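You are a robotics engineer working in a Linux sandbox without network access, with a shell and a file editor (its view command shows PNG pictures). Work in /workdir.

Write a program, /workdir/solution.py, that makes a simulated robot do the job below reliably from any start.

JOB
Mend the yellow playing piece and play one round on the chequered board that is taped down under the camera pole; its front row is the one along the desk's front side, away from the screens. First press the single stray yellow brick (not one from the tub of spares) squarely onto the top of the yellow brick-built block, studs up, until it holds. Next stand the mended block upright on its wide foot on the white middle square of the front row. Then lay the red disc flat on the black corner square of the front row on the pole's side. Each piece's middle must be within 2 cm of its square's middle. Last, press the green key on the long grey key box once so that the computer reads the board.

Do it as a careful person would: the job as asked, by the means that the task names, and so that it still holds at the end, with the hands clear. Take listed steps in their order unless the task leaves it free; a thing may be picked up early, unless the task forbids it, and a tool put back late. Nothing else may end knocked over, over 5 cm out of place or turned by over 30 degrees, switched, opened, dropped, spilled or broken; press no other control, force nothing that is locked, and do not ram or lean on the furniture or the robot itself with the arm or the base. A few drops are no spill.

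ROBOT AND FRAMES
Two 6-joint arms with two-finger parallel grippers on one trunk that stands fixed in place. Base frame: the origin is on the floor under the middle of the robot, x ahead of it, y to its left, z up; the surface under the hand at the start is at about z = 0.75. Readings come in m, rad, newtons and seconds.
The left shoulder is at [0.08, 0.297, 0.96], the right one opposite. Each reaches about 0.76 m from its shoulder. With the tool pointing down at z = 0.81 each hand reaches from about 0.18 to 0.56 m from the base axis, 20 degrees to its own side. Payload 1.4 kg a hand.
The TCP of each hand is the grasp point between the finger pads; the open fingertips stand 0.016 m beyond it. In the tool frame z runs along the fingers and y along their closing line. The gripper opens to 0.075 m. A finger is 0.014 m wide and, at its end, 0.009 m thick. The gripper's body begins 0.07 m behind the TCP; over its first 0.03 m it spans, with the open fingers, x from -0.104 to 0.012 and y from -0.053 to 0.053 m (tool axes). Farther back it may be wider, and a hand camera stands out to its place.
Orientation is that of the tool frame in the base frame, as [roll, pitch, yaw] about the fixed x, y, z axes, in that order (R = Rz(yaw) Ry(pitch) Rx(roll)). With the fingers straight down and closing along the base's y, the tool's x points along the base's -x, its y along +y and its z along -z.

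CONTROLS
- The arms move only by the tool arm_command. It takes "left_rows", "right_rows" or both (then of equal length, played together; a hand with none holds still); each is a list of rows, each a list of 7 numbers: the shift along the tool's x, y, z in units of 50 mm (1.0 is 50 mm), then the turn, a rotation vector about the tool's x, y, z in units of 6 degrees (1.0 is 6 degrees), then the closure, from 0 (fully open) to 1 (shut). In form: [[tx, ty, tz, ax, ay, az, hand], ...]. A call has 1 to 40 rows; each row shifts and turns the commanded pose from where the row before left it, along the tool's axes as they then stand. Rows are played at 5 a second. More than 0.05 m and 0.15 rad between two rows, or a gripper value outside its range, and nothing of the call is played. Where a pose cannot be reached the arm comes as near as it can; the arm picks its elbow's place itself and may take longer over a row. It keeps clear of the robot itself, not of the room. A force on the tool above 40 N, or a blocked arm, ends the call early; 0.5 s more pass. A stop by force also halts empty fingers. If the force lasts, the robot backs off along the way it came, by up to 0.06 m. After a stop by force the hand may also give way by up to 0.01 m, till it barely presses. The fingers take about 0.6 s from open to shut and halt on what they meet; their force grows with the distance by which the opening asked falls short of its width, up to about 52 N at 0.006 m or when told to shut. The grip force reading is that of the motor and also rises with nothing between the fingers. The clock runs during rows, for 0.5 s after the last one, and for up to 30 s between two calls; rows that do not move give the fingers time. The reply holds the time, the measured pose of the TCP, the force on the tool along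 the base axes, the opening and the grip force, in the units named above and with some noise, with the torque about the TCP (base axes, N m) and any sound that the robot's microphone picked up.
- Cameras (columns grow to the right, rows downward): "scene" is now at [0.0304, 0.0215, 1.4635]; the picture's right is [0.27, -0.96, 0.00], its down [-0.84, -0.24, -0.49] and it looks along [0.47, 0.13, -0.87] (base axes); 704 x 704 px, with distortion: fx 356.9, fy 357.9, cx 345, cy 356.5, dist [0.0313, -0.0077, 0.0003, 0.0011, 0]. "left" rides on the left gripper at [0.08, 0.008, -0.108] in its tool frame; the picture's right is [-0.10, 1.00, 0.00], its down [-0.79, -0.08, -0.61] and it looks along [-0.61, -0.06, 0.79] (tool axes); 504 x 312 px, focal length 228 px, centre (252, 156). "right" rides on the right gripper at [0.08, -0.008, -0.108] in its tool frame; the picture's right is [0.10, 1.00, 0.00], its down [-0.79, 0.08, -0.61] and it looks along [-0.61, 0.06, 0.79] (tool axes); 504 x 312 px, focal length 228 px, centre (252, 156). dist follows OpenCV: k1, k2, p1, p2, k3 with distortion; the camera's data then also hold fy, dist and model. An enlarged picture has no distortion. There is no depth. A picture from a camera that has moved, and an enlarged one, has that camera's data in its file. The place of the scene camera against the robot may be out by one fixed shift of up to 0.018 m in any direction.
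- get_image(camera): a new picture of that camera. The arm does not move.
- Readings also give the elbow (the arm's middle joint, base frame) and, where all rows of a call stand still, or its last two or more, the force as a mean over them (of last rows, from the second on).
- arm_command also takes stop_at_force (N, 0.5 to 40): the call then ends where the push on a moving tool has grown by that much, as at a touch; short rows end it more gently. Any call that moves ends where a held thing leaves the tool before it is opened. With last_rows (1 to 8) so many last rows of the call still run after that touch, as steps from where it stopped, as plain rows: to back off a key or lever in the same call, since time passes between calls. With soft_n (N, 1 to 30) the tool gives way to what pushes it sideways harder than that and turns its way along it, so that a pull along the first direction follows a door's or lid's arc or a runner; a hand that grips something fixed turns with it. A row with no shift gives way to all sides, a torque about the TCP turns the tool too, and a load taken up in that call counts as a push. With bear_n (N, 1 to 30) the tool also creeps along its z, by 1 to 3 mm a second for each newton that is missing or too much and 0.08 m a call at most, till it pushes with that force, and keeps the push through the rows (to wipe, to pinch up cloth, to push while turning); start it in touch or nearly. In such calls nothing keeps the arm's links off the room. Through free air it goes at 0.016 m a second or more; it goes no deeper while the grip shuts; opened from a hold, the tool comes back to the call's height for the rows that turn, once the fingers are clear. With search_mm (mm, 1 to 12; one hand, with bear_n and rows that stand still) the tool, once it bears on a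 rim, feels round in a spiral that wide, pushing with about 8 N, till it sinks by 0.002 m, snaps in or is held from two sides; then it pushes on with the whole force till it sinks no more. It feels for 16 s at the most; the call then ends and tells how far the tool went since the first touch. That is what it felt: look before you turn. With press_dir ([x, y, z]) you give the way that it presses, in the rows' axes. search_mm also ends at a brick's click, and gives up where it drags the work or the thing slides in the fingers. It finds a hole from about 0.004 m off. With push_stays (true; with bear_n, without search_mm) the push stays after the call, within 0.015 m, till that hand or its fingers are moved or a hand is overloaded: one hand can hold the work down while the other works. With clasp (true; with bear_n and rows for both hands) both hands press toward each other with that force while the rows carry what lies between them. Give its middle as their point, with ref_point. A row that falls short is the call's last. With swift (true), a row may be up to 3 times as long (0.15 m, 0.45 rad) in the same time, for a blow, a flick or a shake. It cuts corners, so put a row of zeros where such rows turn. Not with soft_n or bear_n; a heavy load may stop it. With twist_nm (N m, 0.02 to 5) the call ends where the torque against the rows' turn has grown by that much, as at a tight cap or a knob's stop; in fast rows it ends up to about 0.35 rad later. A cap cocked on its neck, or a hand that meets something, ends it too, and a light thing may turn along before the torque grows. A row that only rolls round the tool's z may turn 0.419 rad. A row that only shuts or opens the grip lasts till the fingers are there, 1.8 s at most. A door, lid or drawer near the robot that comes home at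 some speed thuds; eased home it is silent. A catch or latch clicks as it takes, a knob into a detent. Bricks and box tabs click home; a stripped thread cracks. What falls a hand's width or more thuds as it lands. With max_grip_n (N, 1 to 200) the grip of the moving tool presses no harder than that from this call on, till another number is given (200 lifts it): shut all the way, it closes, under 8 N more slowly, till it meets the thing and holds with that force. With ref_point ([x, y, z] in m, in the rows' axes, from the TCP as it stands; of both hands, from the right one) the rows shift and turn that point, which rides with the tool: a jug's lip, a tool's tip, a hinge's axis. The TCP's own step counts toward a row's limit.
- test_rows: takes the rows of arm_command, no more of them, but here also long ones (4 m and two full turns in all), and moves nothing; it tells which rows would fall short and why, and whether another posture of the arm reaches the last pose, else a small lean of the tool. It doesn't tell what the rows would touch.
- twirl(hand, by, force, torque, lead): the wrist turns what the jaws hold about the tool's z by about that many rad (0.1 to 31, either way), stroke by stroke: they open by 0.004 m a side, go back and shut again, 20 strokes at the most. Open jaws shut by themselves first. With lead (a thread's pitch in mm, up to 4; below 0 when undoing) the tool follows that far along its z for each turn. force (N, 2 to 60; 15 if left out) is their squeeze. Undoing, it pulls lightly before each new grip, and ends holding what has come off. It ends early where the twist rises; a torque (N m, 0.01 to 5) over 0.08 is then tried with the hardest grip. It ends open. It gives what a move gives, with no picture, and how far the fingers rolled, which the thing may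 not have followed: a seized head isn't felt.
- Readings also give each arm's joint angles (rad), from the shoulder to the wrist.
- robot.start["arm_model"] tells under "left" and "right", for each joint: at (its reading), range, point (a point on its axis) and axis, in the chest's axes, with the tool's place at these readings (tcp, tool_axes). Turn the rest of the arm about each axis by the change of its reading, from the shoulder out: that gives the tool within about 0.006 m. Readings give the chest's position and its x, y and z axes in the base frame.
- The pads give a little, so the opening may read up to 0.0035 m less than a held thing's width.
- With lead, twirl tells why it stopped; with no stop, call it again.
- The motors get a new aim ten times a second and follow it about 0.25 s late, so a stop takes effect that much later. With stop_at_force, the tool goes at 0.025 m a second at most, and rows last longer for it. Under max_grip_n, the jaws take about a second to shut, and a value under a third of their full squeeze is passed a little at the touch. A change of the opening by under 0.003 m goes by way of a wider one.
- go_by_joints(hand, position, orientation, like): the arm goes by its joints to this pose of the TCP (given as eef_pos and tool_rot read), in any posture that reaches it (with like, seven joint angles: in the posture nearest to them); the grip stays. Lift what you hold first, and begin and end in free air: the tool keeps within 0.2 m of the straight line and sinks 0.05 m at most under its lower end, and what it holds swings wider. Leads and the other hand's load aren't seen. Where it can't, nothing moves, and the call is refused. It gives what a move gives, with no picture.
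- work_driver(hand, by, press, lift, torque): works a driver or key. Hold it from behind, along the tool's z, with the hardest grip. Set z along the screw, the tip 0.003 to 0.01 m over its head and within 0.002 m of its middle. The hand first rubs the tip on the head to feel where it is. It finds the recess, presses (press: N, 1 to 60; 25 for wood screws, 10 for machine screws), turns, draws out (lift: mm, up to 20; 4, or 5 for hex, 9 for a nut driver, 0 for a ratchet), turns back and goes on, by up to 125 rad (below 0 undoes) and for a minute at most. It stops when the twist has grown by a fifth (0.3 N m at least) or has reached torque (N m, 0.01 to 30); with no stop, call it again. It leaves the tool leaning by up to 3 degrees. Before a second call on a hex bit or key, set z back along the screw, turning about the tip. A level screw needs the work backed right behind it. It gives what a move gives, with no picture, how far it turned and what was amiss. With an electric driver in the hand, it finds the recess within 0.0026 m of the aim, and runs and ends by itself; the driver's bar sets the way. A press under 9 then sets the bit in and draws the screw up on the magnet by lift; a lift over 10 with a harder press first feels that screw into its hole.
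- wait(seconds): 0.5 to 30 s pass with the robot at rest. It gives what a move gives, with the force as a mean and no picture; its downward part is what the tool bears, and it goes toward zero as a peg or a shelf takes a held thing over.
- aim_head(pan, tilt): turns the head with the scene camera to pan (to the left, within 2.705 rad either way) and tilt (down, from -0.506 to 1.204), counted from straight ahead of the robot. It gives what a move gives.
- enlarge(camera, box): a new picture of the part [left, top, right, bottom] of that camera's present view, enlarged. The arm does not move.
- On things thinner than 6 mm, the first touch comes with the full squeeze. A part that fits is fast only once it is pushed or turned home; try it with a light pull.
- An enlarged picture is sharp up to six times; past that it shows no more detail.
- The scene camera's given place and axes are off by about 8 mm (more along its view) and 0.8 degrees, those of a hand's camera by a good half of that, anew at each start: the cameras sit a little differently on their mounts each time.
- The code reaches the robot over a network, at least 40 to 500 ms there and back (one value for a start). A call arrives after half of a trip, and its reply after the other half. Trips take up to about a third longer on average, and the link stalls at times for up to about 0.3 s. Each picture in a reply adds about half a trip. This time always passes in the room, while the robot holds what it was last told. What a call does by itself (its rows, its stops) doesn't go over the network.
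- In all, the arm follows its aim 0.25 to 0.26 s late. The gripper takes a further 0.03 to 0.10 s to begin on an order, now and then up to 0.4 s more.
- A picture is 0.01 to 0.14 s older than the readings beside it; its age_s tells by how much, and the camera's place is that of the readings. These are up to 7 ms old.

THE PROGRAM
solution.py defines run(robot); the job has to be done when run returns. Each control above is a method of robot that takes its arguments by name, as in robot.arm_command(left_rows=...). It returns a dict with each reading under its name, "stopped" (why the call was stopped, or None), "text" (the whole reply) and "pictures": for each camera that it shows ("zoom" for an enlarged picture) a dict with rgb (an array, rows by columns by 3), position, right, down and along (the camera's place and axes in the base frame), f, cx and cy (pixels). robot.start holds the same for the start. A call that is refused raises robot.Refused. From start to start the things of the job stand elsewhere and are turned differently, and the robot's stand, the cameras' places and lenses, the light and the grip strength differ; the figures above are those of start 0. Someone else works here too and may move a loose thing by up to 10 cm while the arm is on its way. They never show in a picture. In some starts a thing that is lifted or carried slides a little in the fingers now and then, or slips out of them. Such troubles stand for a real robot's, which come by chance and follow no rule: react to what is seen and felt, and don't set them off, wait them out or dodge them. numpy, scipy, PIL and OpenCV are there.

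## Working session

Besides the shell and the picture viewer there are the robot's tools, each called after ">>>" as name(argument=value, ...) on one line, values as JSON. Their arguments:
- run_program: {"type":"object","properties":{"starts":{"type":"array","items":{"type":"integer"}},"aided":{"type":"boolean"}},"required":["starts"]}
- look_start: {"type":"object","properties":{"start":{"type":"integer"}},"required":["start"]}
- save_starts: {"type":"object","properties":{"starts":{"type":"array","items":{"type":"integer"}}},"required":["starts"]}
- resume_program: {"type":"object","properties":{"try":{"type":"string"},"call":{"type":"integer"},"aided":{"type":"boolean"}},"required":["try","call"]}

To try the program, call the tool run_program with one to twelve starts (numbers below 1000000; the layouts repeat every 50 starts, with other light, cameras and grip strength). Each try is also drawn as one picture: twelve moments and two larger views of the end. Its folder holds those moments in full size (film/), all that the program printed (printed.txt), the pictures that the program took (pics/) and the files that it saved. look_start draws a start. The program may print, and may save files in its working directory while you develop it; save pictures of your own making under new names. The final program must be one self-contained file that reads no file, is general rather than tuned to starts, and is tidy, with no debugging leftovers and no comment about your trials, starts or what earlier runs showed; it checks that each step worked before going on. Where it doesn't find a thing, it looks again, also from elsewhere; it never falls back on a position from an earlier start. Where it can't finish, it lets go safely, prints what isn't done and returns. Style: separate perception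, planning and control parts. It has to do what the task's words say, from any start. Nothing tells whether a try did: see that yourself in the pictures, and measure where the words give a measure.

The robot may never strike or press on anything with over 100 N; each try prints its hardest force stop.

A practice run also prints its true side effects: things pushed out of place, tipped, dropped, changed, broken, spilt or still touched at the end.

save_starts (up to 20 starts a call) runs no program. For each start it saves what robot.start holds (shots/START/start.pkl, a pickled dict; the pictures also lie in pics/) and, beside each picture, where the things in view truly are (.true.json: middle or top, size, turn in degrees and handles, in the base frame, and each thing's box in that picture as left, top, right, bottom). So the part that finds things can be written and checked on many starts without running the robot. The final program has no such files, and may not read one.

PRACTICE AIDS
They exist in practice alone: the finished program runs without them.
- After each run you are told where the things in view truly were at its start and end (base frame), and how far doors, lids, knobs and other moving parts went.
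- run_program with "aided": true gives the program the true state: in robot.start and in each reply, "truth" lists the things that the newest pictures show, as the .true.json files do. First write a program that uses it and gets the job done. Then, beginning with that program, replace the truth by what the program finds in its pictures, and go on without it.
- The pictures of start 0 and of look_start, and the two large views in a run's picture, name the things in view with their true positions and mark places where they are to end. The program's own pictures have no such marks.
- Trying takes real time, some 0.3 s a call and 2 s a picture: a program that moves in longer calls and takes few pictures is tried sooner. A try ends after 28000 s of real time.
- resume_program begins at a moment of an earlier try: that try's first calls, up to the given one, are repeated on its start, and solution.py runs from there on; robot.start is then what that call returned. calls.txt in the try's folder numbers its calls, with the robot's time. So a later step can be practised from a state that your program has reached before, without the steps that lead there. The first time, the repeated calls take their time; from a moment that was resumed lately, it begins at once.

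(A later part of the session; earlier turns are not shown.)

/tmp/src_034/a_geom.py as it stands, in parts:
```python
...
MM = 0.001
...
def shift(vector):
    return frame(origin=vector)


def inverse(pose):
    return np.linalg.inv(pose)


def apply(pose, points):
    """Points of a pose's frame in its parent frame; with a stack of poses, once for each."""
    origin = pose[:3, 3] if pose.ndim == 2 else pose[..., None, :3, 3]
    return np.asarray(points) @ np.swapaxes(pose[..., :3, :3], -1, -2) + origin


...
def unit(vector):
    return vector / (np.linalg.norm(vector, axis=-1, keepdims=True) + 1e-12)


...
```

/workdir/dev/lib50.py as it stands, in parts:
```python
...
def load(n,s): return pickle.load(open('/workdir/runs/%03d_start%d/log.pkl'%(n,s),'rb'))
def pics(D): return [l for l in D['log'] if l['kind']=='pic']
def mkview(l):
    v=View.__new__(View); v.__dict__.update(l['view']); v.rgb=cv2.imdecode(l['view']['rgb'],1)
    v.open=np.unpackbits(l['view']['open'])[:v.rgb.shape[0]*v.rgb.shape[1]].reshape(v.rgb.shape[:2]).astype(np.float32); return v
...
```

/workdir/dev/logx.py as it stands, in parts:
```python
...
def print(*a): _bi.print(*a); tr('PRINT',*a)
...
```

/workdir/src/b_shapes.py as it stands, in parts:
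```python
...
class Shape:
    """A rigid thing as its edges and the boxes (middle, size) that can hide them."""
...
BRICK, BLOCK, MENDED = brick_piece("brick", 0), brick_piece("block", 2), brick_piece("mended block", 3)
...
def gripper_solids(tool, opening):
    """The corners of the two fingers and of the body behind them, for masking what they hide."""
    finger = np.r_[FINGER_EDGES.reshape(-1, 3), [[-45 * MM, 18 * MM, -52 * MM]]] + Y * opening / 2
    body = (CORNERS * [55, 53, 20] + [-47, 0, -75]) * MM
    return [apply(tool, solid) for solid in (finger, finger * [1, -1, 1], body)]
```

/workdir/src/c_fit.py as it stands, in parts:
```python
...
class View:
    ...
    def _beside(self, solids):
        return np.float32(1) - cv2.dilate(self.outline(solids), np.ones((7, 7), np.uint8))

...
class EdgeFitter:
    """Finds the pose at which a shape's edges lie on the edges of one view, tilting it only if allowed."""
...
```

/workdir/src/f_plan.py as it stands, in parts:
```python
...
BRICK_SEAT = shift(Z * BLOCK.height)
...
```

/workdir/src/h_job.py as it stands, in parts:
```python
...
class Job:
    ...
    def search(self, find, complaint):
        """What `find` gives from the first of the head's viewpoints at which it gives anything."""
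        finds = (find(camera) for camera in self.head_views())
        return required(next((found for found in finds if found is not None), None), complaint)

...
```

```bash
cd /workdir; cat src/b_shapes.py; sed -n 1,260p src/c_fit.py
```

```text
# ======================================================================================
# Perception: what the things look like
# ======================================================================================

DESK_LEVEL = 0.75
BOARD_LEVEL = DESK_LEVEL + 3 * MM
KEY_BOX_LEVEL = DESK_LEVEL + 30 * MM

STUD_PITCH, BRICK_WALL = 8 * MM, 1.2 * MM
BRICK_SIZE = np.array([31.8, 15.8, 9.6]) * MM
DISC_RADIUS, DISC_HEIGHT = 24.5 * MM, 6 * MM
SQUARE = np.array([59, 58]) * MM               # in depth, along a row
PAPER = 1.5 * SQUARE + 11 * MM                 # half the board with its white margin
MAT_FRONT = 146 * MM                           # from the board's middle to the front edge of the mat under it
KEY_PITCH, KEY_RECESS, KEY_CAP, KEY_HEIGHT = 34 * MM, 25.5 * MM, 20.6 * MM, 5 * MM


def line_edge(a, b, spacing, facing):
    """An edge is a stack of points, their tangents and the way they face (zero for any way)."""
    points = np.linspace(a, b, int(np.linalg.norm(b - a) / spacing) + 2)[1:-1]
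    return np.stack(np.broadcast_arrays(points, unit(b - a), facing))


def ring_edge(middle, radius, count, facing):
    ring = circle(count)
    return np.stack(np.broadcast_arrays(middle + radius * ring, np.cross(ring, Z), facing))


def box_edges(middle, size, spacing=0.9 * MM, facing=0 * Z):
    corners = np.unique(middle + CORNERS * size / 2, axis=0)
    return [line_edge(a, b, spacing, facing) for a, b in itertools.combinations(corners, 2)
            if np.count_nonzero(a != b) == 1]


class Shape:
    """A rigid thing as its edges and the boxes (middle, size) that can hide them."""

    def __init__(self, edges, boxes=(), middle=(0, 0, 0)):
        self.points, self.tangents, self.facing = np.concatenate(edges, 1)
        self.boxes, self.middle = boxes, np.array(middle, float)

    def visible_edges(self, pose, eye):
        """Points and tangents, in the shape's frame, of the edges that an eye can see."""
        sight = unit(apply(inverse(pose), eye) - self.points) + 1e-9
        seen = (dot(self.facing, sight) > 0.12) | ~self.facing.any(1)
        for middle, size in self.boxes:
            near = (middle - size / 2 + 1e-5 - self.points) / sight
            far = (middle + size / 2 - 1e-5 - self.points) / sight
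            enters, leaves = np.minimum(near, far).max(1), np.maximum(near, far).min(1)
            seen &= ~((enters < leaves) & (leaves > 0))
        return self.points[seen], self.tangents[seen]


class Piece(Shape):
    """A loose thing. Its origin lies in the middle of its underside.

    `solids` are the corners of its convex parts and `attitudes` the turns in which it can lie,
    upright first. `widths` pairs each axis along which it can be pinched with its width there.
    """

    def __init__(self, name, colour, height, edges, boxes, solids, widths, downs, symmetry):
        super().__init__(edges, boxes, Z * height / 2)
        self.name, self.colour, self.height = name, colour, height
        self.solids, self.corners = solids, np.concatenate(solids)
        self.span = np.linalg.norm(np.ptp(self.corners, axis=0))
        self.widths, self.symmetry = widths, symmetry
        self.attitudes = [np.eye(4)] + [turn(unit(np.cross(Z, down) + 1e-9 * X) * np.arccos(-unit(down)[2]))
                                        for down in downs]

    def placed(self, pose):
        return [apply(pose, solid) for solid in self.solids]

    def bottom(self, pose):
        return apply(pose, self.corners)[:, 2].min()

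    def top(self, pose):
        return apply(pose, self.corners)[:, 2].max()

    def beside(self, other, pose):
        """The piece with the outline that it has when another lies close by, at a pose in the piece's frame."""
        merged = copy.copy(self)
        merged.solids = self.solids + other.placed(pose)
        return merged

    def resting(self, attitude, spot):
        """The pose in which the piece lies on a spot, turned as the attitude is."""
        middle = apply(attitude, self.middle)
        return shift(spot - [middle[0], middle[1], self.bottom(attitude)]) @ attitude

    def settled(self, pose, spot):
        """The resting pose on a spot that is nearest to a measured pose."""
        mirrored = [attitude[2, :3] * [side, side, 1] for attitude in self.attitudes for side in (1, -1)]
        up = pose[:3, :3] @ max(mirrored, key=lambda axis: axis @ pose[2, :3])
        return self.resting(turn(np.cross(up, Z)) @ frame(pose[:3, :3]), spot)

    def slant(self, pose):
        """The turn by which a measured pose is off the nearest resting one."""
        return difference(pose, self.settled(pose, np.zeros(3)))[3:]

    def resting_poses(self, spot):
        """Every way in which the piece can lie on a spot."""
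        poses = []
        for attitude in self.attitudes:
            period = self.symmetry if abs(attitude[2, 2]) > 0.99 else 2 * np.pi
            poses += [self.resting(turn(Z * yaw) @ attitude, spot) for yaw in np.arange(0, period, 10 * DEG)]
        return poses


def is_upright(pose):
    return pose[2, 2] > np.cos(20 * DEG)


def brick_piece(name, storeys):
    """The single brick (no storeys), or a foot of two bricks with so many storeys on it."""
    height = (storeys + 1) * BRICK_SIZE[2]
    columns = STUD_PITCH * np.array([-1.5, -0.5, 0.5, 1.5])
    studs = [(x, y, height) for x in columns for y in columns[1:3]]
    seats = [(0, 0, level * BRICK_SIZE[2]) for level in range(bool(storeys), storeys + 1)]
    if storeys:
        seats += [(0, -STUD_PITCH, 0), (0, STUD_PITCH, 0)]
        studs += [(x, y, BRICK_SIZE[2]) for x in columns for y in columns[::3]]
    boxes = [(seat + Z * BRICK_SIZE[2] / 2, BRICK_SIZE) for seat in seats]
    solids = [middle + CORNERS * size / 2 for middle, size in boxes]
    edges = [edge for box in boxes for edge in box_edges(*box)]
    for stud in np.array(studs):
        solids.append(np.r_[circle(8), circle(8) + Z * 0.75] * 2.4 * MM + stud)
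        edges += [ring_edge(stud + Z * 1.8 * MM, 2.35 * MM, 16, Z), ring_edge(stud + Z * 1.8 * MM, 0.85 * MM, 8, Z),
                  ring_edge(stud, 2.4 * MM, 16, circle(16))]
    for seat in np.array([seat for seat in seats if seat[2] == 0]):
        edges += box_edges(seat, (BRICK_SIZE - 2 * BRICK_WALL) * (X + Y), facing=-Z)
        edges += [ring_edge(seat + X * x * STUD_PITCH, r * MM, 20, -Z) for x in (-1, 0, 1) for r in (2.4, 3.2)]
    flank = Y * storeys * BRICK_SIZE[2] + Z * STUD_PITCH if storeys else Y
    return Piece(name, "yellow", height, edges, boxes, solids, widths=[(X, BRICK_SIZE[0]), (Y, BRICK_SIZE[1])],
                 downs=[flank, X, Z], symmetry=np.pi)


def disc_piece():
    rim = circle(32) * DISC_RADIUS
    edges = [ring_edge(Z * (DISC_HEIGHT - 0.3 * MM), DISC_RADIUS - 0.2 * MM, 120, Z),
             *(ring_edge(Z * z, DISC_RADIUS - 0.2 * MM, 90, circle(90)) for z in (0.3 * MM, DISC_HEIGHT - 0.3 * MM))]
    return Piece("disc", "red", DISC_HEIGHT, edges, [], [np.r_[rim, rim + Z * DISC_HEIGHT]],
                 widths=[(axis, 2 * DISC_RADIUS) for axis in circle(24)[:12]], downs=[], symmetry=1 * DEG)


def board_shape():
    """The board; its origin lies in the middle square and x runs from the front row to the back."""
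    edges = box_edges(np.zeros(3), np.r_[2 * PAPER, 0], 3 * MM)
    for row, column in ((0, 0), (-1, -1), (-1, 1), (1, -1), (1, 1)):
        edges += box_edges(np.r_[SQUARE * [row, column], 0], np.r_[SQUARE, 0], 2 * MM)
    return Shape(edges)


def key_shape():
    """Three keys in a row along x; the origin lies on the box's top, under the first."""
    edges, boxes = [], []
    for place in np.arange(3)[:, None] * X * KEY_PITCH:
        edges += box_edges(place, (X + Y) * KEY_RECESS)
        edges += box_edges(place + Z * (KEY_HEIGHT - 0.7 * MM), (X + Y) * KEY_CAP)
        boxes.append((place + Z * 2 * MM, (X + Y) * KEY_CAP + Z * 4 * MM))
    return Shape(edges, boxes)


BRICK, BLOCK, MENDED = brick_piece("brick", 0), brick_piece("block", 2), brick_piece("mended block", 3)
DISC, BOARD, KEYS = disc_piece(), board_shape(), key_shape()

FINGER_EDGES = np.array([                      # tool x, distance behind the pad, tool z
    [[6.1, 0.2, -2.4], [6.2, 3.3, -52.4]],
    [[5.2, 0.0, 14.5], [-3.8, 0.0, 14.6]],
    [[-8.5, -0.3, 11.1], [-37.7, 1.2, -21.6]],
    [[7.7, 2.2, 9.6], [7.9, 5.6, -10.3]],
    [[8.1, 6.3, -15.3], [8.1, 16.7, -40.0]]]) * MM
FINGER_EDGE_POINTS = (20, 4, 14, 10, 14)


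def gripper_solids(tool, opening):
    """The corners of the two fingers and of the body behind them, for masking what they hide."""
    finger = np.r_[FINGER_EDGES.reshape(-1, 3), [[-45 * MM, 18 * MM, -52 * MM]]] + Y * opening / 2
    body = (CORNERS * [55, 53, 20] + [-47, 0, -75]) * MM
    return [apply(tool, solid) for solid in (finger, finger * [1, -1, 1], body)]


# ======================================================================================
# Perception: fitting shapes to pictures
# ======================================================================================

PIECE_MERIT, HELD_MERIT, BOARD_MERIT, KEY_MERIT = 0.45, 0.5, 0.5, 0.62      # a true fit scores more than this


class View:
    """A picture with the pose of its camera and the solids that are known to block its sight."""

    def __init__(self, picture, pose, hidden=()):
        self.rgb, self.pose = picture["rgb"], pose
        self.origin = self.pose[:3, 3]
        self.focal = np.array([picture["f"], picture.get("fy") or picture["f"]])
        self.centre = np.array([picture["cx"], picture["cy"]]) - 0.5
        self.size = np.array(self.rgb.shape[1::-1])
        if picture.get("dist") is not None:
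            matrix = np.array([[self.focal[0], 0, self.centre[0]], [0, self.focal[1], self.centre[1]], [0, 0, 1]])
            self.rgb = cv2.undistort(self.rgb, matrix, np.array(picture["dist"], float))
        self.open = self._beside(hidden)

    def _beside(self, solids):
        return np.float32(1) - cv2.dilate(self.outline(solids), np.ones((7, 7), np.uint8))

    def without(self, solids):
        """The view with what some solids cover masked as well."""
        view = copy.copy(self)
        view.open = self.open * self._beside(solids)
        return view

    @staticmethod
    def stated_pose(picture):
        axes = np.array([picture["right"], picture["down"], picture["along"]]).T
        return frame(Rotation.from_matrix(axes).as_matrix(), picture["position"])

    def around(self, point, radius):
        """The part of the view within a radius of a point."""
        part, middle, half = copy.copy(self), self.project(point), radius * self.scale_at(point)
        low = np.clip(middle - half, 0, self.size - 32).astype(int)
        high = np.clip(middle + half, low + 32, self.size).astype(int)
        part.rgb, part.open = (image[low[1]:high[1], low[0]:high[0]] for image in (self.rgb, self.open))
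        part.centre, part.size = self.centre - low, high - low
        return part

    def local(self, points):
        return (np.asarray(points) - self.origin) @ self.pose[:3, :3]

    def project(self, points):
        local = self.local(points)
        return local[..., :2] / np.maximum(local[..., 2:], 1e-3) * self.focal + self.centre

    def rays(self, pixels):
        flat = (np.asarray(pixels, float) - self.centre) / self.focal
        return unit(np.concatenate([flat, np.ones_like(flat[..., :1])], -1) @ self.pose[:3, :3].T)

    def on_rays(self, pixels, point, weights):
        """The spots on the pixels' rays that are nearest to a point, the axes counting as the weights say."""
        rays = self.rays(pixels)
        distances = dot(rays * weights, (point - self.origin) * weights) / (dot(rays * weights, rays * weights) + 1e-9)
        return self.origin + rays * np.maximum(distances, MM)[:, None]

    def values_at(self, image, points):
        return sample(image, self.project(points))

    def shows(self, points):
        """Whether most of the points are in the picture and not hidden."""
        return self.values_at(self.open, points).mean() > 0.7

    def scale_at(self, point):
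        """Pixels to the metre at a point."""
        return self.focal[0] / self.local(point)[2]

    def slid(self, shape, pose, pixels):
        """A shape's pose after it has slid over the picture by so many pixels."""
        return shift(self.pose[:3, :2] @ pixels / self.scale_at(apply(pose, shape.middle))) @ pose

    def outline(self, solids, scale=1.0):
        """The mask of convex solids, each given by its corners."""
        mask = np.zeros((int(self.size[1] * scale), int(self.size[0] * scale)), np.uint8)
        for corners in solids:
            pixels = np.clip((self.project(corners) + 0.5) * scale - 0.5, -2e4, 2e4)
            cv2.fillConvexPoly(mask, cv2.convexHull(np.round(pixels * 16).astype(np.int32)), 1, shift=4)
        return mask

    def edge_normals(self, points, tangents):
        """The pixels of points on edges, and the edges' normals in the picture."""
        pixels = self.project(points)
        along = self.project(points + tangents * 1e-4) - pixels
        return pixels, unit(np.stack([along[..., 1], -along[..., 0]], -1))


def sample(image, pixels):
    """Values of an image between its pixels; zero outside."""
    flat = np.ascontiguousarray(pixels, np.float32).reshape(-1, pixels.shape[-2], 2)
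    values = cv2.remap(image, flat, None, cv2.INTER_LINEAR, borderValue=0)
    return values.reshape(pixels.shape[:-1] + image.shape[2:])


class EdgeFitter:
    """Finds the pose at which a shape's edges lie on the edges of one view, tilting it only if allowed."""

    BINS = 8

    def __init__(self, view, may_tilt=True):
        self.view, self.may_tilt = view, may_tilt
        rgb = view.rgb.astype(np.float32)
        light = rgb[..., :2].mean(2)
        norm = 32 * (cv2.GaussianBlur(light, (0, 0), 5) + 15)
        self.tensor = np.zeros(light.shape + (2,), np.float32)
        for channel in (light, light - rgb[..., 2]):
            smooth = cv2.GaussianBlur(channel, (0, 0), 0.8)
            gx, gy = cv2.Scharr(smooth, cv2.CV_32F, 1, 0) / norm, cv2.Scharr(smooth, cv2.CV_32F, 0, 1) / norm
            self.tensor += np.dstack([gx * gx - gy * gy, 2 * gx * gy])

    @staticmethod
    def _across(tensor, normals):
        nx, ny = normals[..., 0], normals[..., 1]
        return np.sqrt(np.clip(tensor[..., 0] * (nx * nx - ny * ny) + tensor[..., 1] * 2 * nx * ny, 0, None))

    def _profiles(self, pixels, normals, offsets):
        """Edge strength along each point's normal."""
        spots = pixels[:, None] + normals[:, None] * offsets[:, None]
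        return self._across(sample(self.tensor, spots), normals[:, None])

    def _edges(self, shape, pose):
        points, tangents = shape.visible_edges(pose, self.view.origin)
        clear = self.view.values_at(self.view.open, apply(pose, points)) > 0.9
        return points[clear], tangents[clear]

    def _in_picture(self, pose, points, tangents):
        return self.view.edge_normals(apply(pose, points), tangents @ pose[:3, :3].T)

    def score(self, shape, pose):
        """From 0 to 1: how well the picture shows the edges of the shape at this pose."""
        points, tangents = self._edges(shape, pose)
        if len(points) < 40:
            return 0.0
        strength = self._profiles(*self._in_picture(pose, points, tangents), np.array([-0.7, 0, 0.7])).max(1)
        return float((strength / (strength + 0.03)).mean())

    def refine(self, shape, pose, widths=(3, 2, 1.5, 1.5, 1.2, 1.2)):
        """Draws the shape's edges onto the nearest edges of the picture."""
        may_turn = [self.may_tilt, self.may_tilt, shape is not DISC]
        damping = np.diag(np.r_[[1e4] * 3, np.where(may_turn, 30, 1e12)])
        for width in widths:
            points, tangents = self._edges(shape, pose)
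            if len(points) < 40:
                break
            pixels, normals = self._in_picture(pose, points, tangents)
            offsets = np.arange(-2.5 * width - 2, 2.5 * width + 2.01, 0.25)
            strength = gaussian_filter1d(self._profiles(pixels, normals, offsets), 3.5, axis=1)
            peaks = (strength >= np.roll(strength, 1, 1)) & (strength > np.roll(strength, -1, 1))
            peaks[:, [0, -1]] = False
            merit = peaks * strength / (strength + 0.04) * np.exp(-0.5 * (offsets / (1.5 * width)) ** 2)
            targets = pixels + normals * offsets[merit.argmax(1), None]
            for _ in range(4):
                placed = apply(pose, points)
                local = self.view.local(placed)
                miss = ((self.view.project(placed) - targets) * normals).sum(1)
                slope = np.c_[normals, -(normals * local[:, :2]).sum(1) / local[:, 2]] / local[:, 2:]
                slope = slope @ self.view.pose[:3, :3].T * self.view.focal[0]
                jacobian = np.c_[slope, np.cross(placed - pose[:3, 3], slope)]
                weighted = jacobian.T * merit.max(1) / (1 + (miss / (0.6 * width)) ** 2)
                pose = displaced(pose, -np.linalg.solve(weighted @ jacobian + damping, weighted @ miss))
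        return pose

    def _response_maps(self):
        """Half-size maps of edge strength, one for each edge direction."""
        maps = []
        for normal in circle(2 * self.BINS)[:self.BINS].astype(np.float32):
            strength = self._across(self.tensor, normal)
            strength = cv2.GaussianBlur(cv2.dilate(strength / (strength + 0.05), np.ones((3, 3))), (0, 0), 1.2)
            strength = strength[::2, ::2]
            maps.append((strength - 0.7 * cv2.GaussianBlur(strength, (0, 0), 3.5)) * self.view.open[::2, ::2])
        return np.array(maps)

    def search(self, shape, guesses, radius, tries=4):
        """Slides each guess over the picture by up to `radius`; returns the best score and pose."""
        scale = self.view.scale_at(apply(guesses[0], shape.middle))
        reach = int(np.clip(radius * scale / 2, 2, 24))
        maps = np.pad(self._response_maps, [(0, 0), (2 * reach,) * 2, (2 * reach,) * 2])
        windows = np.lib.stride_tricks.sliding_window_view(maps, (2 * reach + 1,) * 2, (1, 2))
        found, seen_at = [], None
        for pose in guesses:
            if seen_at is None or np.trace(seen_at[:3, :3].T @ pose[:3, :3]) < 1 + 2 * np.cos(12 * DEG):
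                seen_at = pose
                points, tangents = (a[::2] for a in shape.visible_edges(pose, self.view.origin))
            pixels, normals = self._in_picture(pose, points, tangents)
            bins = np.round(heading(normals.T) / np.pi * self.BINS).astype(int) % self.BINS
            cells = np.clip(np.round(pixels / 2).astype(int) + reach, 0, np.array(windows.shape[2:0:-1]) - 1)
            response = windows[bins, cells[:, 1], cells[:, 0]].mean(0)
            row, column = np.unravel_index(response.argmax(), response.shape)
            found.append((response.max(), pose, 2 * (np.array([column, row]) - reach)))
        results = []
        for _, pose, slide in sorted(found, key=lambda item: -item[0])[:tries]:
            pose = self.refine(shape, self.view.slid(shape, pose, slide))
            results.append((self.score(shape, pose), pose))
        return max(results, key=lambda item: item[0])


def poses_around(shape, pose, eye, tilt, yaw, depth):
    """Guesses around a pose, within so much tilt, yaw and distance from the eye."""
    middle = apply(pose, shape.middle)
    sight = unit(middle - eye)
    across = unit(np.cross(Z, sight))
    return [shift(sight * d) @ turned_about(pose, a * across + b * np.cross(across, Z) + c * Z, middle)
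            for c in steps_within(yaw, 3 * DEG) for a in steps_within(tilt, 3 * DEG)
            for b in steps_within(tilt, 4 * DEG) for d in steps_within(depth, 4 * MM)]


def colour_mask(rgb, colour):
    red, green, blue = np.moveaxis(cv2.GaussianBlur(rgb.astype(np.float32), (0, 0), 0.7), 2, 0)
    if colour == "yellow":
        least = np.interp(green, [0, 200, 240], [6, 80, 55])       # overexposed yellow is pale
        mask = (green - blue > least) & (green > 0.5 * red) & (green < 1.1 * red)
    elif colour == "red":
        mask = (red - np.maximum(green, blue) > 0.25 * red + 15) & (abs(green - blue) < 0.45 * (red - green))
    else:
        mask = (green - red > 0.3 * green + 5) & (green - blue > 0.2 * green + 3)
    return mask.astype(np.uint8)


def colour_spots(view, colour, point, weights=Z):
    """The places of the patches of a colour that are about as large as a piece, by default on a point's level."""
    mask = cv2.morphologyEx(colour_mask(view.rgb, colour) * (view.open > 0), cv2.MORPH_CLOSE, np.ones((3, 3)))
    _, _, stats, centres = cv2.connectedComponentsWithStats(mask)
    spots = view.on_rays(centres[1:], point, weights)
    sizes = [np.sqrt(area) / view.scale_at(spot) for area, spot in zip(stats[1:, cv2.CC_STAT_AREA], spots)]
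    return [spot for spot, size in zip(spots, sizes) if 8 * MM < size < 70 * MM]


class OutlineFitter:
    """Compares a piece's outline with the patches of its colour in one view."""

    RESOLUTION = 1.2 / MM

    def __init__(self, view, colour, spot):
        self.view, self.scale = view, self.RESOLUTION / view.scale_at(spot)
        size = tuple((view.size * self.scale).astype(int))
        evidence = (colour_mask(view.rgb, colour) - np.float32(0.5)) * view.open
        self.evidence = cv2.resize(evidence, size, interpolation=cv2.INTER_AREA)
        self.open = cv2.resize(view.open, size, interpolation=cv2.INTER_AREA)

    def _template(self, piece, pose):
        """Weights that ask for the colour inside the outline, and for none in a rim around it."""
        inside = self.view.outline(piece.placed(pose), self.scale)
        rim = (cv2.dilate(inside, np.ones((7, 7), np.uint8)) - inside) * self.open
        inside = inside * self.open
        return inside / max(inside.sum(), 50) - rim / max(rim.sum(), 50)

    def score(self, piece, pose):
        """Up to 1: how well the picture shows the piece's outline at this pose."""
        return float((self._template(piece, pose) * self.evidence).sum())

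    def slide(self, piece, pose, radius):
        """Slides a pose over the picture by up to `radius`; returns the best score and pose."""
        reach, template = int(radius * self.RESOLUTION), self._template(piece, pose)
```

```bash
cd /workdir; grep -l "HEARD" runs/0[456]*/trace.txt | wc -l; grep -h "HEARD" runs/0[456]*/trace.txt | sort | uniq -c; grep -h "snap\|pop" runs/0[456]*/trace.txt | awk '{print $3, $NF, $(NF-1)}' | sed 's/op[0-9.]*//' | sort | uniq -c
```

```text
0
      1 [264.9 p 1.]
      2 press<press_home p op14.4
      1 press<press_home p op30.5
      1 press<press_home p pop,
      3 press<press_home p snap,
    120 press<press_home snap 
      1 run<run p op0.0
      1 sink<touch_down p op15.2
```

```bash
cd /workdir; cat > dev/t75.py <<'E'
import sys; sys.path.insert(0,'/workdir/dev')
from lib50 import *
import os
def stack(g):
    T=shift(Z*(BLOCK.height+g))
    e=[np.stack([BLOCK.points,BLOCK.tangents,BLOCK.facing]),np.stack([apply(T,BRICK.points),BRICK.tangents,BRICK.facing])]
    return Shape(e,list(BLOCK.boxes)+[(m+T[:3,3],s) for m,s in BRICK.boxes],MENDED.middle)
G=[0,0.4,0.8,1.2,1.6]; S=[stack(g*MM) for g in G]
out=[]
for d in sorted(glob.glob('/workdir/runs/0[56]*_start*')):
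    n=int(d.split('/')[-1][:3]); s=int(d.split('start')[1])
    if n<int(sys.argv[1]) or n>int(sys.argv[2]) or not os.path.exists(d+'/log.pkl'): continue
    try: D=pickle.load(open(d+'/log.pkl','rb'))
    except Exception: continue
    P=pics(D); T=open(d+'/trace.txt').read().split('\n'); snapped=False
    for i,t in enumerate(T):
        if 'snap' in t: snapped=True
        if 'rise<holds' in t:
            # the pictures before and after the lift
            k=[int(x.split()[0][1:]) for x in T[i:i+8] if ' track_piece' in x]
            if not k: continue
            l=P[k[0]]; v=mkview(l)
            fits=[f for f in l['fits'] if f[2]=='BLOCK']
            if not fits: continue
            B=max(fits,key=lambda f:f[0])[1]
            hb=P[k[0]-1]; br=max(hb['fits'],key=lambda f:f[0])[1]
            gap=(inverse(B@BRICK_SEAT)@br)[2,3]*1e3
            v.open=v._beside(gripper_solids(l['tool'],l['opening']))
            E=EdgeFitter(v)
            sc=[E.search(sh,[B],2*MM)[0] for sh in S]
            sb,bb=E.search(BRICK,[br],2*MM)
            pl=inverse(B@BRICK_SEAT)@bb; eye=apply(inverse(B@BRICK_SEAT),v.origin)
            p=pl[:3,3]; e=unit(eye-p); lam=-(p[:2]@e[:2])/(e[:2]@e[:2]); q=p+lam*e
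            print(n,s,'SNAP' if snapped else '----','gap %.1f'%gap,'seam %.2f'%(q[2]*1e3),'ez %.2f'%e[2],np.array(sc).round(3),G[int(np.argmax(sc))],'d %.3f'%(sc[0]-sc[3]),flush=True)
E
(python3 dev/t75.py 50 55 > /tmp/a.txt &  python3 dev/t75.py 56 69 > /tmp/b.txt; wait); cat /tmp/a.txt /tmp/b.txt > /tmp/c.txt; wc -l /tmp/c.txt; grep -- ---- /tmp/c.txt; echo; grep SNAP /tmp/c.txt | sort -k5 -n | (head -3; tail -8); echo;  grep SNAP /tmp/c.txt | sort -k7 -n | (head -4; tail -8); echo; grep SNAP /tmp/c.txt | awk '{print $NF, $0}' | sort -n | head -12
```

```text
127 /tmp/c.txt
55 93 ---- gap 8.2 seam 6.88 ez 0.83 [0.55 0.55 0.54 0.54 0.53] 0 d 0.010
56 152 ---- gap 11.7 seam 11.19 ez 0.82 [0.57 0.57 0.57 0.58 0.57] 1.2 d -0.006
56 154 ---- gap 7.6 seam 3.22 ez 0.83 [0.51 0.52 0.52 0.52 0.52] 0.4 d -0.009
56 156 ---- gap 12.5 seam 12.49 ez 0.59 [0.56 0.56 0.55 0.55 0.56] 0 d 0.003
56 157 ---- gap -0.3 seam 0.12 ez 0.70 [0.67 0.67 0.66 0.65 0.64] 0 d 0.023
58 181 ---- gap 10.4 seam 13.52 ez 0.86 [0.61 0.62 0.62 0.61 0.6 ] 0.8 d 0.001
58 186 ---- gap 9.0 seam 10.66 ez 0.84 [0.56 0.57 0.57 0.56 0.56] 0.4 d -0.004
59 192 ---- gap 3.6 seam 3.28 ez 0.71 [0.57 0.57 0.59 0.6  0.6 ] 1.2 d -0.029
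59 194 ---- gap 8.2 seam 9.16 ez 0.84 [0.59 0.59 0.59 0.59 0.58] 1.2 d -0.008
59 194 ---- gap 8.6 seam 10.23 ez 0.85 [0.6  0.6  0.59 0.6  0.6 ] 0 d 0.002
59 194 ---- gap 7.3 seam 9.59 ez 0.85 [0.57 0.58 0.58 0.57 0.57] 0.8 d 0.000
59 194 ---- gap 8.8 seam 10.50 ez 0.84 [0.56 0.55 0.56 0.56 0.56] 0 d 0.004
60 15 ---- gap 7.7 seam 9.80 ez 0.88 [0.57 0.58 0.58 0.58 0.57] 0.4 d -0.002
60 15 ---- gap 8.4 seam 4.27 ez 0.88 [0.56 0.56 0.55 0.54 0.56] 0 d 0.023
61 17 ---- gap 13.4 seam 5.33 ez 0.93 [0.49 0.49 0.49 0.49 0.5 ] 1.6 d 0.003
61 17 ---- gap 11.5 seam 5.44 ez 0.91 [0.5  0.5  0.51 0.51 0.51] 1.2 d -0.008
61 24 ---- gap 8.0 seam 9.07 ez 0.57 [0.58 0.57 0.56 0.55 0.56] 0 d 0.028
61 24 ---- gap 8.6 seam 9.67 ez 0.57 [0.58 0.58 0.58 0.57 0.55] 0 d 0.016
61 24 ---- gap 8.6 seam 9.64 ez 0.57 [0.59 0.58 0.56 0.56 0.55] 0 d 0.025
61 24 ---- gap 9.6 seam 10.71 ez 0.57 [0.58 0.58 0.58 0.57 0.57] 0 d 0.014
61 24 ---- gap 10.2 seam 11.68 ez 0.47 [0.6  0.6  0.58 0.59 0.6 ] 1.6 d 0.005
61 24 ---- gap 9.4 seam 10.97 ez 0.47 [0.6  0.6  0.62 0.62 0.62] 1.6 d -0.020
61 24 ---- gap 9.2 seam 10.80 ez 0.47 [0.59 0.6  0.6  0.6  0.6 ] 1.2 d -0.011
61 24 ---- gap 9.2 seam 9.77 ez 0.47 [0.62 0.62 0.62 0.62 0.62] 0.4 d 0.004
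61 24 ---- gap 8.1 seam 8.55 ez 0.65 [0.57 0.56 0.55 0.56 0.57] 1.6 d 0.014
61 24 ---- gap 7.3 seam 7.82 ez 0.65 [0.57 0.58 0.58 0.59 0.59] 1.6 d -0.017
61 24 ---- gap 7.1 seam 7.52 ez 0.65 [0.57 0.58 0.58 0.59 0.59] 1.2 d -0.028
61 24 ---- gap 9.3 seam 9.99 ez 0.65 [0.58 0.59 0.59 0.57 0.55] 0.4 d 0.009
61 24 ---- gap 9.7 seam 11.93 ez 0.47 [0.61 0.61 0.6  0.6  0.62] 1.6 d 0.016
61 24 ---- gap 9.5 seam 11.52 ez 0.46 [0.6  0.6  0.59 0.61 0.61] 1.6 d -0.011
61 24 ---- gap 9.5 seam 11.56 ez 0.46 [0.62 0.61 0.61 0.62 0.63] 1.6 d 0.001
61 29 ---- gap 4.9 seam 7.65 ez 0.85 [0.62 0.62 0.62 0.62 0.62] 0.8 d 0.004
61 5 ---- gap 6.5 seam 5.21 ez 0.72 [0.6  0.6  0.6  0.61 0.63] 1.6 d -0.010
63 24 ---- gap 0.5 seam 0.96 ez 0.56 [0.68 0.71 0.76 0.77 0.77] 1.2 d -0.094
63 41 ---- gap 9.9 seam 8.23 ez 0.62 [0.57 0.57 0.57 0.58 0.58] 1.6 d -0.002

63 1 SNAP gap -3.4 seam 0.60 ez 0.82 [0.66 0.66 0.66 0.65 0.64] 0.8 d 0.007
55 93 SNAP gap -3.3 seam 0.52 ez 0.84 [0.66 0.66 0.67 0.66 0.65] 0.8 d -0.003
56 154 SNAP gap -3.1 seam 0.44 ez 0.84 [0.67 0.66 0.64 0.62 0.61] 0 d 0.044

58 188 SNAP gap -1.2 seam -2.05 ez 0.89 [0.6  0.59 0.58 0.52 0.52] 0 d 0.078
56 160 SNAP gap -0.9 seam -1.44 ez 0.92 [0.66 0.66 0.66 0.67 0.66] 1.2 d -0.002
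56 151 SNAP gap -0.7 seam -1.42 ez 0.84 [0.62 0.62 0.62 0.55 0.55] 0.8 d 0.072
58 190 SNAP gap 0.0 seam -1.36 ez 0.81 [0.77 0.76 0.77 0.77 0.63] 0 d 0.004

-0.046 63 17 SNAP gap -2.1 seam 2.28 ez 0.93 [0.58 0.59 0.61 0.62 0.61] 1.2 d -0.046
-0.031 63 36 SNAP gap 1.0 seam -0.08 ez 0.84 [0.62 0.63 0.64 0.65 0.64] 1.2 d -0.031
-0.022 59 198 SNAP gap -0.6 seam 0.27 ez 0.84 [0.64 0.65 0.66 0.67 0.66] 1.2 d -0.022
-0.012 61 17 SNAP gap 2.0 seam 2.63 ez 0.93 [0.59 0.59 0.6  0.6  0.6 ] 1.6 d -0.012
-0.011 55 117 SNAP gap 0.3 seam 1.03 ez 0.94 [0.64 0.65 0.65 0.66 0.66] 1.6 d -0.011
-0.011 56 150 SNAP gap -0.9 seam 0.35 ez 0.85 [0.71 0.72 0.72 0.72 0.68] 1.2 d -0.011
-0.011 57 168 SNAP gap 0.0 seam 0.04 ez 0.84 [0.73 0.73 0.73 0.74 0.73] 1.2 d -0.011
-0.011 58 183 SNAP gap -1.5 seam 0.97 ez 0.88 [0.71 0.72 0.72 0.72 0.72] 1.2 d -0.011
-0.008 56 159 SNAP gap -2.3 seam 0.79 ez 0.86 [0.71 0.72 0.72 0.72 0.71] 1.2 d -0.008
-0.008 57 169 SNAP gap -0.8 seam -0.23 ez 0.92 [0.65 0.65 0.66 0.66 0.66] 1.2 d -0.008
-0.007 63 6 SNAP gap -0.8 seam -1.01 ez 0.85 [0.75 0.75 0.75 0.76 0.76] 1.2 d -0.007
-0.006 58 181 SNAP gap -1.1 seam 0.72 ez 0.86 [0.7  0.7  0.7  0.7  0.69] 1.2 d -0.006
```

```bash
cd /workdir; sed -n 62,84p runs/063_start6/trace.txt | cut -c1-150; grep SNAP /tmp/c.txt | awk '{print $5}' | sort -n | awk '{a[NR]=$1} END{print a[1],a[int(NR*.1)],a[int(NR/2)],a[int(NR*.9)],a[NR-2],a[NR-1],a[NR]}'; grep -B3 -A12 "rise<holds" runs/059_start192/trace.txt | cut -c1-150 | head -60
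```

```text
 p26 track_piece e192 o0.93 up1.0 BLOCK 0.71 [360.8  83.2 751.1   0.1   2.   56.2]
  m58 l descend<run_in t80 [364.3  85.2 805.3] F1.4 op13.9   
 p27 track_piece e237 o0.93 up1.0 BLOCK 0.73 [360.9  82.6 751.1   0.4   2.4  56.2]
  m60 l sink<seat_brick t83 [365.5  84.9 802. ] F3.9 op13.9   
 p28 gauge_seat edges BRICK 0.71 [361.6  80.4 779.   -1.4   0.8  56.3]
 p28 gauge_seat e244 o0.94 up1.0 BLOCK 0.73 [361.2  82.3 750.3   0.4   2.6  55.9]
gauge_seat [-0.  -0.3  1.2 -2.5  0.5  0.4]
  m62 l press<press_home t85 [365.1  85.4 799.4] F15.1 op13.9  snap 
  m63 l press<press_home t87 [365.2  84.7 800.9] F3.5 op13.9   
 p29 gauge_hold edges BRICK 0.71 [364.4  84.5 780.9   0.6   1.1  55.7]
gauge_hold [ -8.3   0.  -18.2   0.   25.2 180. ]
  m65 l rise<holds t89 [363.5  86.3 812.3] F-2.7 op13.9   
 p30 gauge_hold edges BRICK 0.71 [362.5  86.5 792.5   1.2   2.1  55.6]
gauge_hold [ -8.5   0.1 -18.    0.   25.4 180. ]
 p31 track_piece e262 o0.93 up1.0 BLOCK 0.75 [358.7  83.6 761.8   0.2   3.5  56.2]
 p31 track_piece e244 o0.93 up1.0 BLOCK 0.75 [358.7  83.6 761.8   0.2   3.5  56.2]
  m68 l descend<run_in t93 [361.7  82.9 813.7] F1.5 op13.9   
 p32 track_piece e245 o0.92 up1.0 BLOCK 0.76 [356.2  79.1 763.4  -0.7   3.7  55.5]
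  m70 l descend<run_in t95 [359.1  79.2 814.7] F1.5 op13.9   
 p33 track_piece e244 o0.93 up1.0 BLOCK 0.74 [353.2  74.7 764.4  -2.    4.8  55.3]
  m72 l descend<run_in t98 [357.4  75.6 815.9] F1.7 op13.9   
 p34 track_piece e246 o0.93 up1.0 BLOCK 0.76 [350.7  70.1 765.9  -2.5   5.1  54.8]
  m74 l descend<run_in t101 [355.2  72.3 816.5] F1.4 op13.9   
-3.4 -2.1 -0.6 0.3 1.4 2.0 2.0
  m49 l press<press_home t72 [405.4 -68.9 800.1] F3.8 op30.3   
 p23 gauge_hold edges BRICK 0.72 [406.1 -70.3 779.7  -1.    0.3  12.9]
gauge_hold [ -5.2   0.3 -19.8  -0.   17.6  90. ]
  m51 l rise<holds t75 [402.7 -64.6 806.1] F-2.8 op30.3   
 p24 gauge_hold edges BRICK 0.73 [403.1 -66.1 785.4  -0.7   1.1  13.2]
gauge_hold [ -4.7   0.3 -20.2  -0.   16.8  90. ]
 p25 track_piece e198 o0.95 up1.0 BLOCK 0.73 [404.1 -66.9 753.   -1.    0.1  13.3]
 p25 track_piece e192 o0.95 up1.0 BLOCK 0.73 [404.1 -66.9 753.   -1.    0.1  13.3]
  m54 l descend<run_in t78 [403.  -67.1 804.9] F1.4 op30.3   
  m55 l descend<run_in t81 [404.7 -67.6 806.7] F1.7 op30.3   
  m56 l descend<run_in t83 [402.7 -64.4 802.1] F0.9 op30.3   
 p26 track_piece e203 o0.95 up1.0 BLOCK 0.74 [403.2 -66.1 752.1  -1.5  -0.   13.3]
  m58 l sink<seat_brick t85 [402.7 -64.6 801.6] F2.2 op30.3   
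 p27 gauge_seat edges BRICK 0.72 [403.2 -66.4 780.6  -0.7   1.   12.8]
 p27 gauge_seat e207 o0.95 up1.0 BLOCK 0.75 [403.2 -66.1 751.9  -1.6   0.   13.4]
gauge_seat [-0.1  0.2  1.2  1.1  0.7 -0.5]
--
  m61 l press<press_home t91 [404.  -65.2 800.3] F2.6 op30.3   
 p28 gauge_hold edges BRICK 0.72 [404.5 -66.3 779.9  -0.2   0.8  13.2]
gauge_hold [ -5.1   0.4 -19.8  -0.   17.3  90. ]
  m63 l rise<holds t94 [402.2 -63.  809. ] F-2.1 op30.3   
 p29 gauge_hold edges BRICK 0.71 [402.4 -63.7 788.6   0.5   1.4  13.3]
gauge_hold [ -5.1   0.4 -19.8  -0.   17.2  90. ]
 p30 track_piece e185 o0.95 up1.0 BLOCK 0.73 [402.  -63.9 760.3  -1.5   0.7  13.6]
 p30 track_piece e196 o0.95 up1.0 BLOCK 0.73 [402.  -63.9 760.3  -1.5   0.7  13.5]
  m66 l descend<run_in t97 [403.7 -64.8 804. ] F1.5 op30.3   
  m67 l descend<run_in t99 [404.2 -65.1 805.2] F0.9 op30.3   
  m68 l sink<touch_down t100 [404.  -65.2 805.1] F1.1 op30.3   
  m69 l sink<touch_down t102 [404.1 -65.  804.9] F0.6 op30.3   
  m70 l sink<touch_down t103 [403.9 -65.3 804.6] F0.9 op30.3   
  m71 l sink<touch_down t104 [403.7 -65.  803.3] F0.6 op30.3   
  m72 l sink<touch_down t106 [404.6 -65.8 803. ] F1.8 op30.3   
  m73 l sink<touch_down t107 [404.8 -66.  802.5] F1.9 op30.3   
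```

```bash
cd /workdir; grep -n "pop" runs/0[3456]*/trace.txt | cut -c1-170; python3 - <<'E'
import pickle
L=pickle.load(open('/workdir/runs/063_start17/log.pkl','rb'))
for i,l in enumerate(L['log']):
    if l['kind']=='move' and l['r'].get('heard'):
        print(l['r']['time'],repr(l['r']['heard'])); print([x for x in l['r']['text'].split('\n') if 'snap' in x or 'pop' in x])
E
sed -n 172,215p runs/063_start17/trace.txt | cut -c1-150
```

```text
runs/033_start52/trace.txt:118:  m106 l press<press t210 [312.7  47.  796.1] F15.4 op30.4  snap, pop 
runs/033_start55/trace.txt:70:  m63 l press<press t90 [438.5  -3.2 797.3] F13.1 op14.3  snap, pop 
runs/035_start23/trace.txt:126:  m103 l sink<touch_down t154 [314.1 128.1 800.3] F4.8 op30.6  pop 
runs/036_start23/trace.txt:6:  m5 l sink<probe t162 [313.6 128.4 800.5] F4.6 op31.4  pop 
runs/036_start23/trace.txt:9:PRINT     z801.0 ex2.7 F1.8 op31.4  | z800.5 ex4.2 F3.2 op31.4 pop | z799.7 ex5.4 F4.1 op31.4  | z799.4 ex7.1 F5.9 op31.4 
runs/037_start23/trace.txt:15:  m14 l sink<run t175 [314.2 127.8 800.7] F3.9 op30.3  pop 
runs/037_start23/trace.txt:16:PRINT deeper z800.7 ex2.8 F2.8 pop
runs/038_start23/trace.txt:9:  m7 l sink<run t163 [313.8 128.1 799.9] F4.7 op30.3  pop 
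runs/038_start23/trace.txt:10:PRINT deeper z799.9 ex2.9 F3.4 pop
runs/038_start23/trace.txt:23:  m14 l run<run t171 [313.2 129.7 797.3] F19.7 op30.3  pop 
runs/038_start23/trace.txt:24:PRINT press z797.3 ex26.2 F18.4 pop
runs/039_start23/trace.txt:57:  m56 l sink<run t229 [313.9 128.2 799.1] F6.2 op30.3  pop 
runs/039_start23/trace.txt:58:PRINT -2 [ 0.1 -1.9  0.1] 2.7/-0.5 1.3/-0.3 1.0/0.5 0.6/1.5 0.5/2.2 0.3/3.0 -0.2/3.7 pop
runs/041_start20/trace.txt:114:  m104 l sink<touch_down t189 [320.1 116.  774.9] F3.1 op15.2  pop 
runs/041_start3/trace.txt:194:  m160 l press<press_home t244 [260.3 199.4 791.7] F19.7 op30.5  pop 
runs/042_start3/trace.txt:15:  m9 l run<run t226 [264.9 199.9 784.2] F1.9 op0.0  pop 
runs/042_start3/trace.txt:16:PRINT x+4 [264.9 199.9 784.2] [-4.5  2.3 15.8  2.8 -1.2 -0.3] F [-0.7 -0.5  1.9] M [ 2. 10.  1.] pop
runs/047_start47/trace.txt:67:  m58 l press<press_home t96 [384.   41.5 798.9] F13.8 op14.4  pop 
runs/047_start47/trace.txt:68:  m59 l press<press_home t97 [382.7  41.  797.9] F15.3 op14.4  pop, pop 
runs/047_start47/trace.txt:69:  m60 l press<press_home t99 [385.3  41.1 801.4] F2.0 op14.4  pop 
runs/047_start47/trace.txt:87:  m71 l press<press_home t113 [380.5  43.2 798.9] F16.3 op14.4  snap, pop 
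runs/061_start24/trace.txt:666:  m528 l press<press_home t795 [435.1 254.9 796.4] F22.5 op14.7  snap, pop 
runs/063_start17/trace.txt:175:  m154 l press<press_home t280 [237.  122.3 797.8] F14.2 op14.3  snap, pop 
279.5 'snap, pop'
['heard: snap, pop']
 p50 gauge_seat edges BRICK 0.62 [234.5 123.5 778.6   4.1  -1.7 -15.8]
 p50 gauge_seat e162 o0.92 up1.0 BLOCK 0.67 [233.6 123.  750.8  -1.3  -0.5 164.3]
gauge_seat [ 0.3  0.3  1.3  5.6  0.4 -0. ]
  m154 l press<press_home t280 [237.  122.3 797.8] F14.2 op14.3  snap, pop 
  m155 l press<press_home t281 [235.4 122.7 799.5] F3.2 op14.3   
 p51 gauge_hold edges BRICK 0.58 [234.2 122.3 777.1   1.1  -1.3 -16. ]
 p51 gauge_hold BRICK NONE ['0.42', '0.49', '0.43']
gauge_hold [  3.3  -0.5 -22.2   0.  -12.   -0. ]
  m157 l rise<holds t285 [232.5 125.  812. ] F-2.4 op14.3   
 p52 gauge_hold edges BRICK 0.59 [231.  124.5 789.6   0.5  -0.2 -16.3]
 p52 gauge_hold BRICK NONE ['0.43', '0.42', '0.41', '0.49']
gauge_hold [  3.3  -0.7 -22.2   0.  -11.9  -0. ]
 p53 track_piece e71 o0.78 up1.0 BLOCK 0.61 [231.2 126.2 754.9   2.3   1.1 164.3]
 p53 track_piece e157 o0.89 up1.0 BLOCK 0.67 [229.5 126.1 762.9   0.1   1.  163.9]
  m160 l descend<run_in t290 [236.  122.9 805.3] F1.3 op14.3   
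  m161 l sink<touch_down t291 [236.1 122.5 804.1] F1.9 op14.3   
  m162 l sink<touch_down t293 [236.1 122.5 804.1] F1.4 op14.3   
  m163 l sink<touch_down t294 [236.1 122.3 802.9] F1.4 op14.3   
  m164 l sink<touch_down t296 [235.6 122.9 800.9] F2.0 op14.3   
  m165 l sink<touch_down t297 [235.5 123.  800.6] F1.7 op14.3   
  m166 l sink<touch_down t299 [235.5 123.1 800. ] F2.6 op14.3   
  m167 l sink<touch_down t300 [235.5 123.  799.9] F3.5 op14.3   
  m168 l sink<touch_down t302 [235.4 123.1 800. ] F1.9 op14.3   
  m169 l set_opening<let_go t303 [235.3 123.1 799.9] F1.3 op23.2   
  m170 l rise<release t306 [233.2 125.3 859. ] F-2.9 op23.2   
  m171 l travel<park t311 [259.6 378.5 964.5] F-1.5 op23.2   
 p55 find_pieces BRICK NONE ['0.55', '0.54', '0.59', '0.64']
 p55 find_pieces BLOCK NONE ['0.53', '0.57', '0.50', '0.51']
 p55 find_pieces e196 o0.94 up1.0 MENDED 0.64 [238.7 123.6 740.2  -0.   -0.  165.8]
 p56 find_pieces DISC NONE []
 p57 find_pieces e78 o0.94 up1.0 DISC 0.89 [ 350.3 -124.2  759.3    0.    -0.     0. ]
explain_fits mended block [235.8 121.9 750.    0.    0.  165.8]; disc [ 354.4 -125.8  750.    -0.     0.     0. ]
PRINT Setback: stop after mending
 p59 find_pieces BRICK NONE ['0.53', '0.54', '0.58', '0.61']
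 p59 find_pieces BLOCK NONE ['0.54', '0.56', '0.50', '0.51']
 p59 find_pieces e195 o0.96 up1.0 MENDED 0.64 [238.5 123.5 740.9  -0.   -0.  165.7]
 p60 find_pieces DISC NONE []
 p61 find_pieces e78 o0.93 up1.0 DISC 0.89 [ 350.3 -124.2  759.2   -0.    -0.    -0. ]
explain_fits mended block [235.9 121.9 750.   -0.   -0.  165.7]; disc [ 354.4 -125.8  750.    -0.     0.    -0. ]
PRINT Not done: stand the block on its square; lay the disc on its square
cpu 43
```

```bash
cd /workdir; grep -n "def " dev/xf.py; cat dev/mkf.py; python3 dev/w.py 63:17 50,51,52,53 2 1.3 n
```

```text
3:def run(robot):
7:def _take(prefix):
11:def holds(self):
17:def seat_brick(self):
23:def carry_over(self,goal,obstacles,height=CARRY_HEIGHT):
34:def act(self,control,**k):
41:def approach(self,obstacles):
51:def work_on(self,piece):
56:def _off(pose,s):
60:def work_on(self,piece):
67:def pick_up(self,pose,refuge=None):
# mkf.py start:scenario ... : builds solution.py with injected faults (practice only)
import sys,pickle,glob,numpy as np,subprocess
T={}
for a in sys.argv[1:]:
    s,sc=a.split(':'); S=pickle.load(open('/workdir/shots/%s/start.pkl'%s,'rb')); T[sc+'@'+s]=list(map(float,np.r_[S['left_eef_pos'],S['right_eef_pos']]))
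open('/workdir/dev/xf_gen.py','w').write('_TABLE=%r\n'%T+open('/workdir/dev/xf.py').read())
subprocess.run('cd /workdir; cat src/*.py dev/xf_gen.py dev/logx.py > solution.py',shell=True)
```

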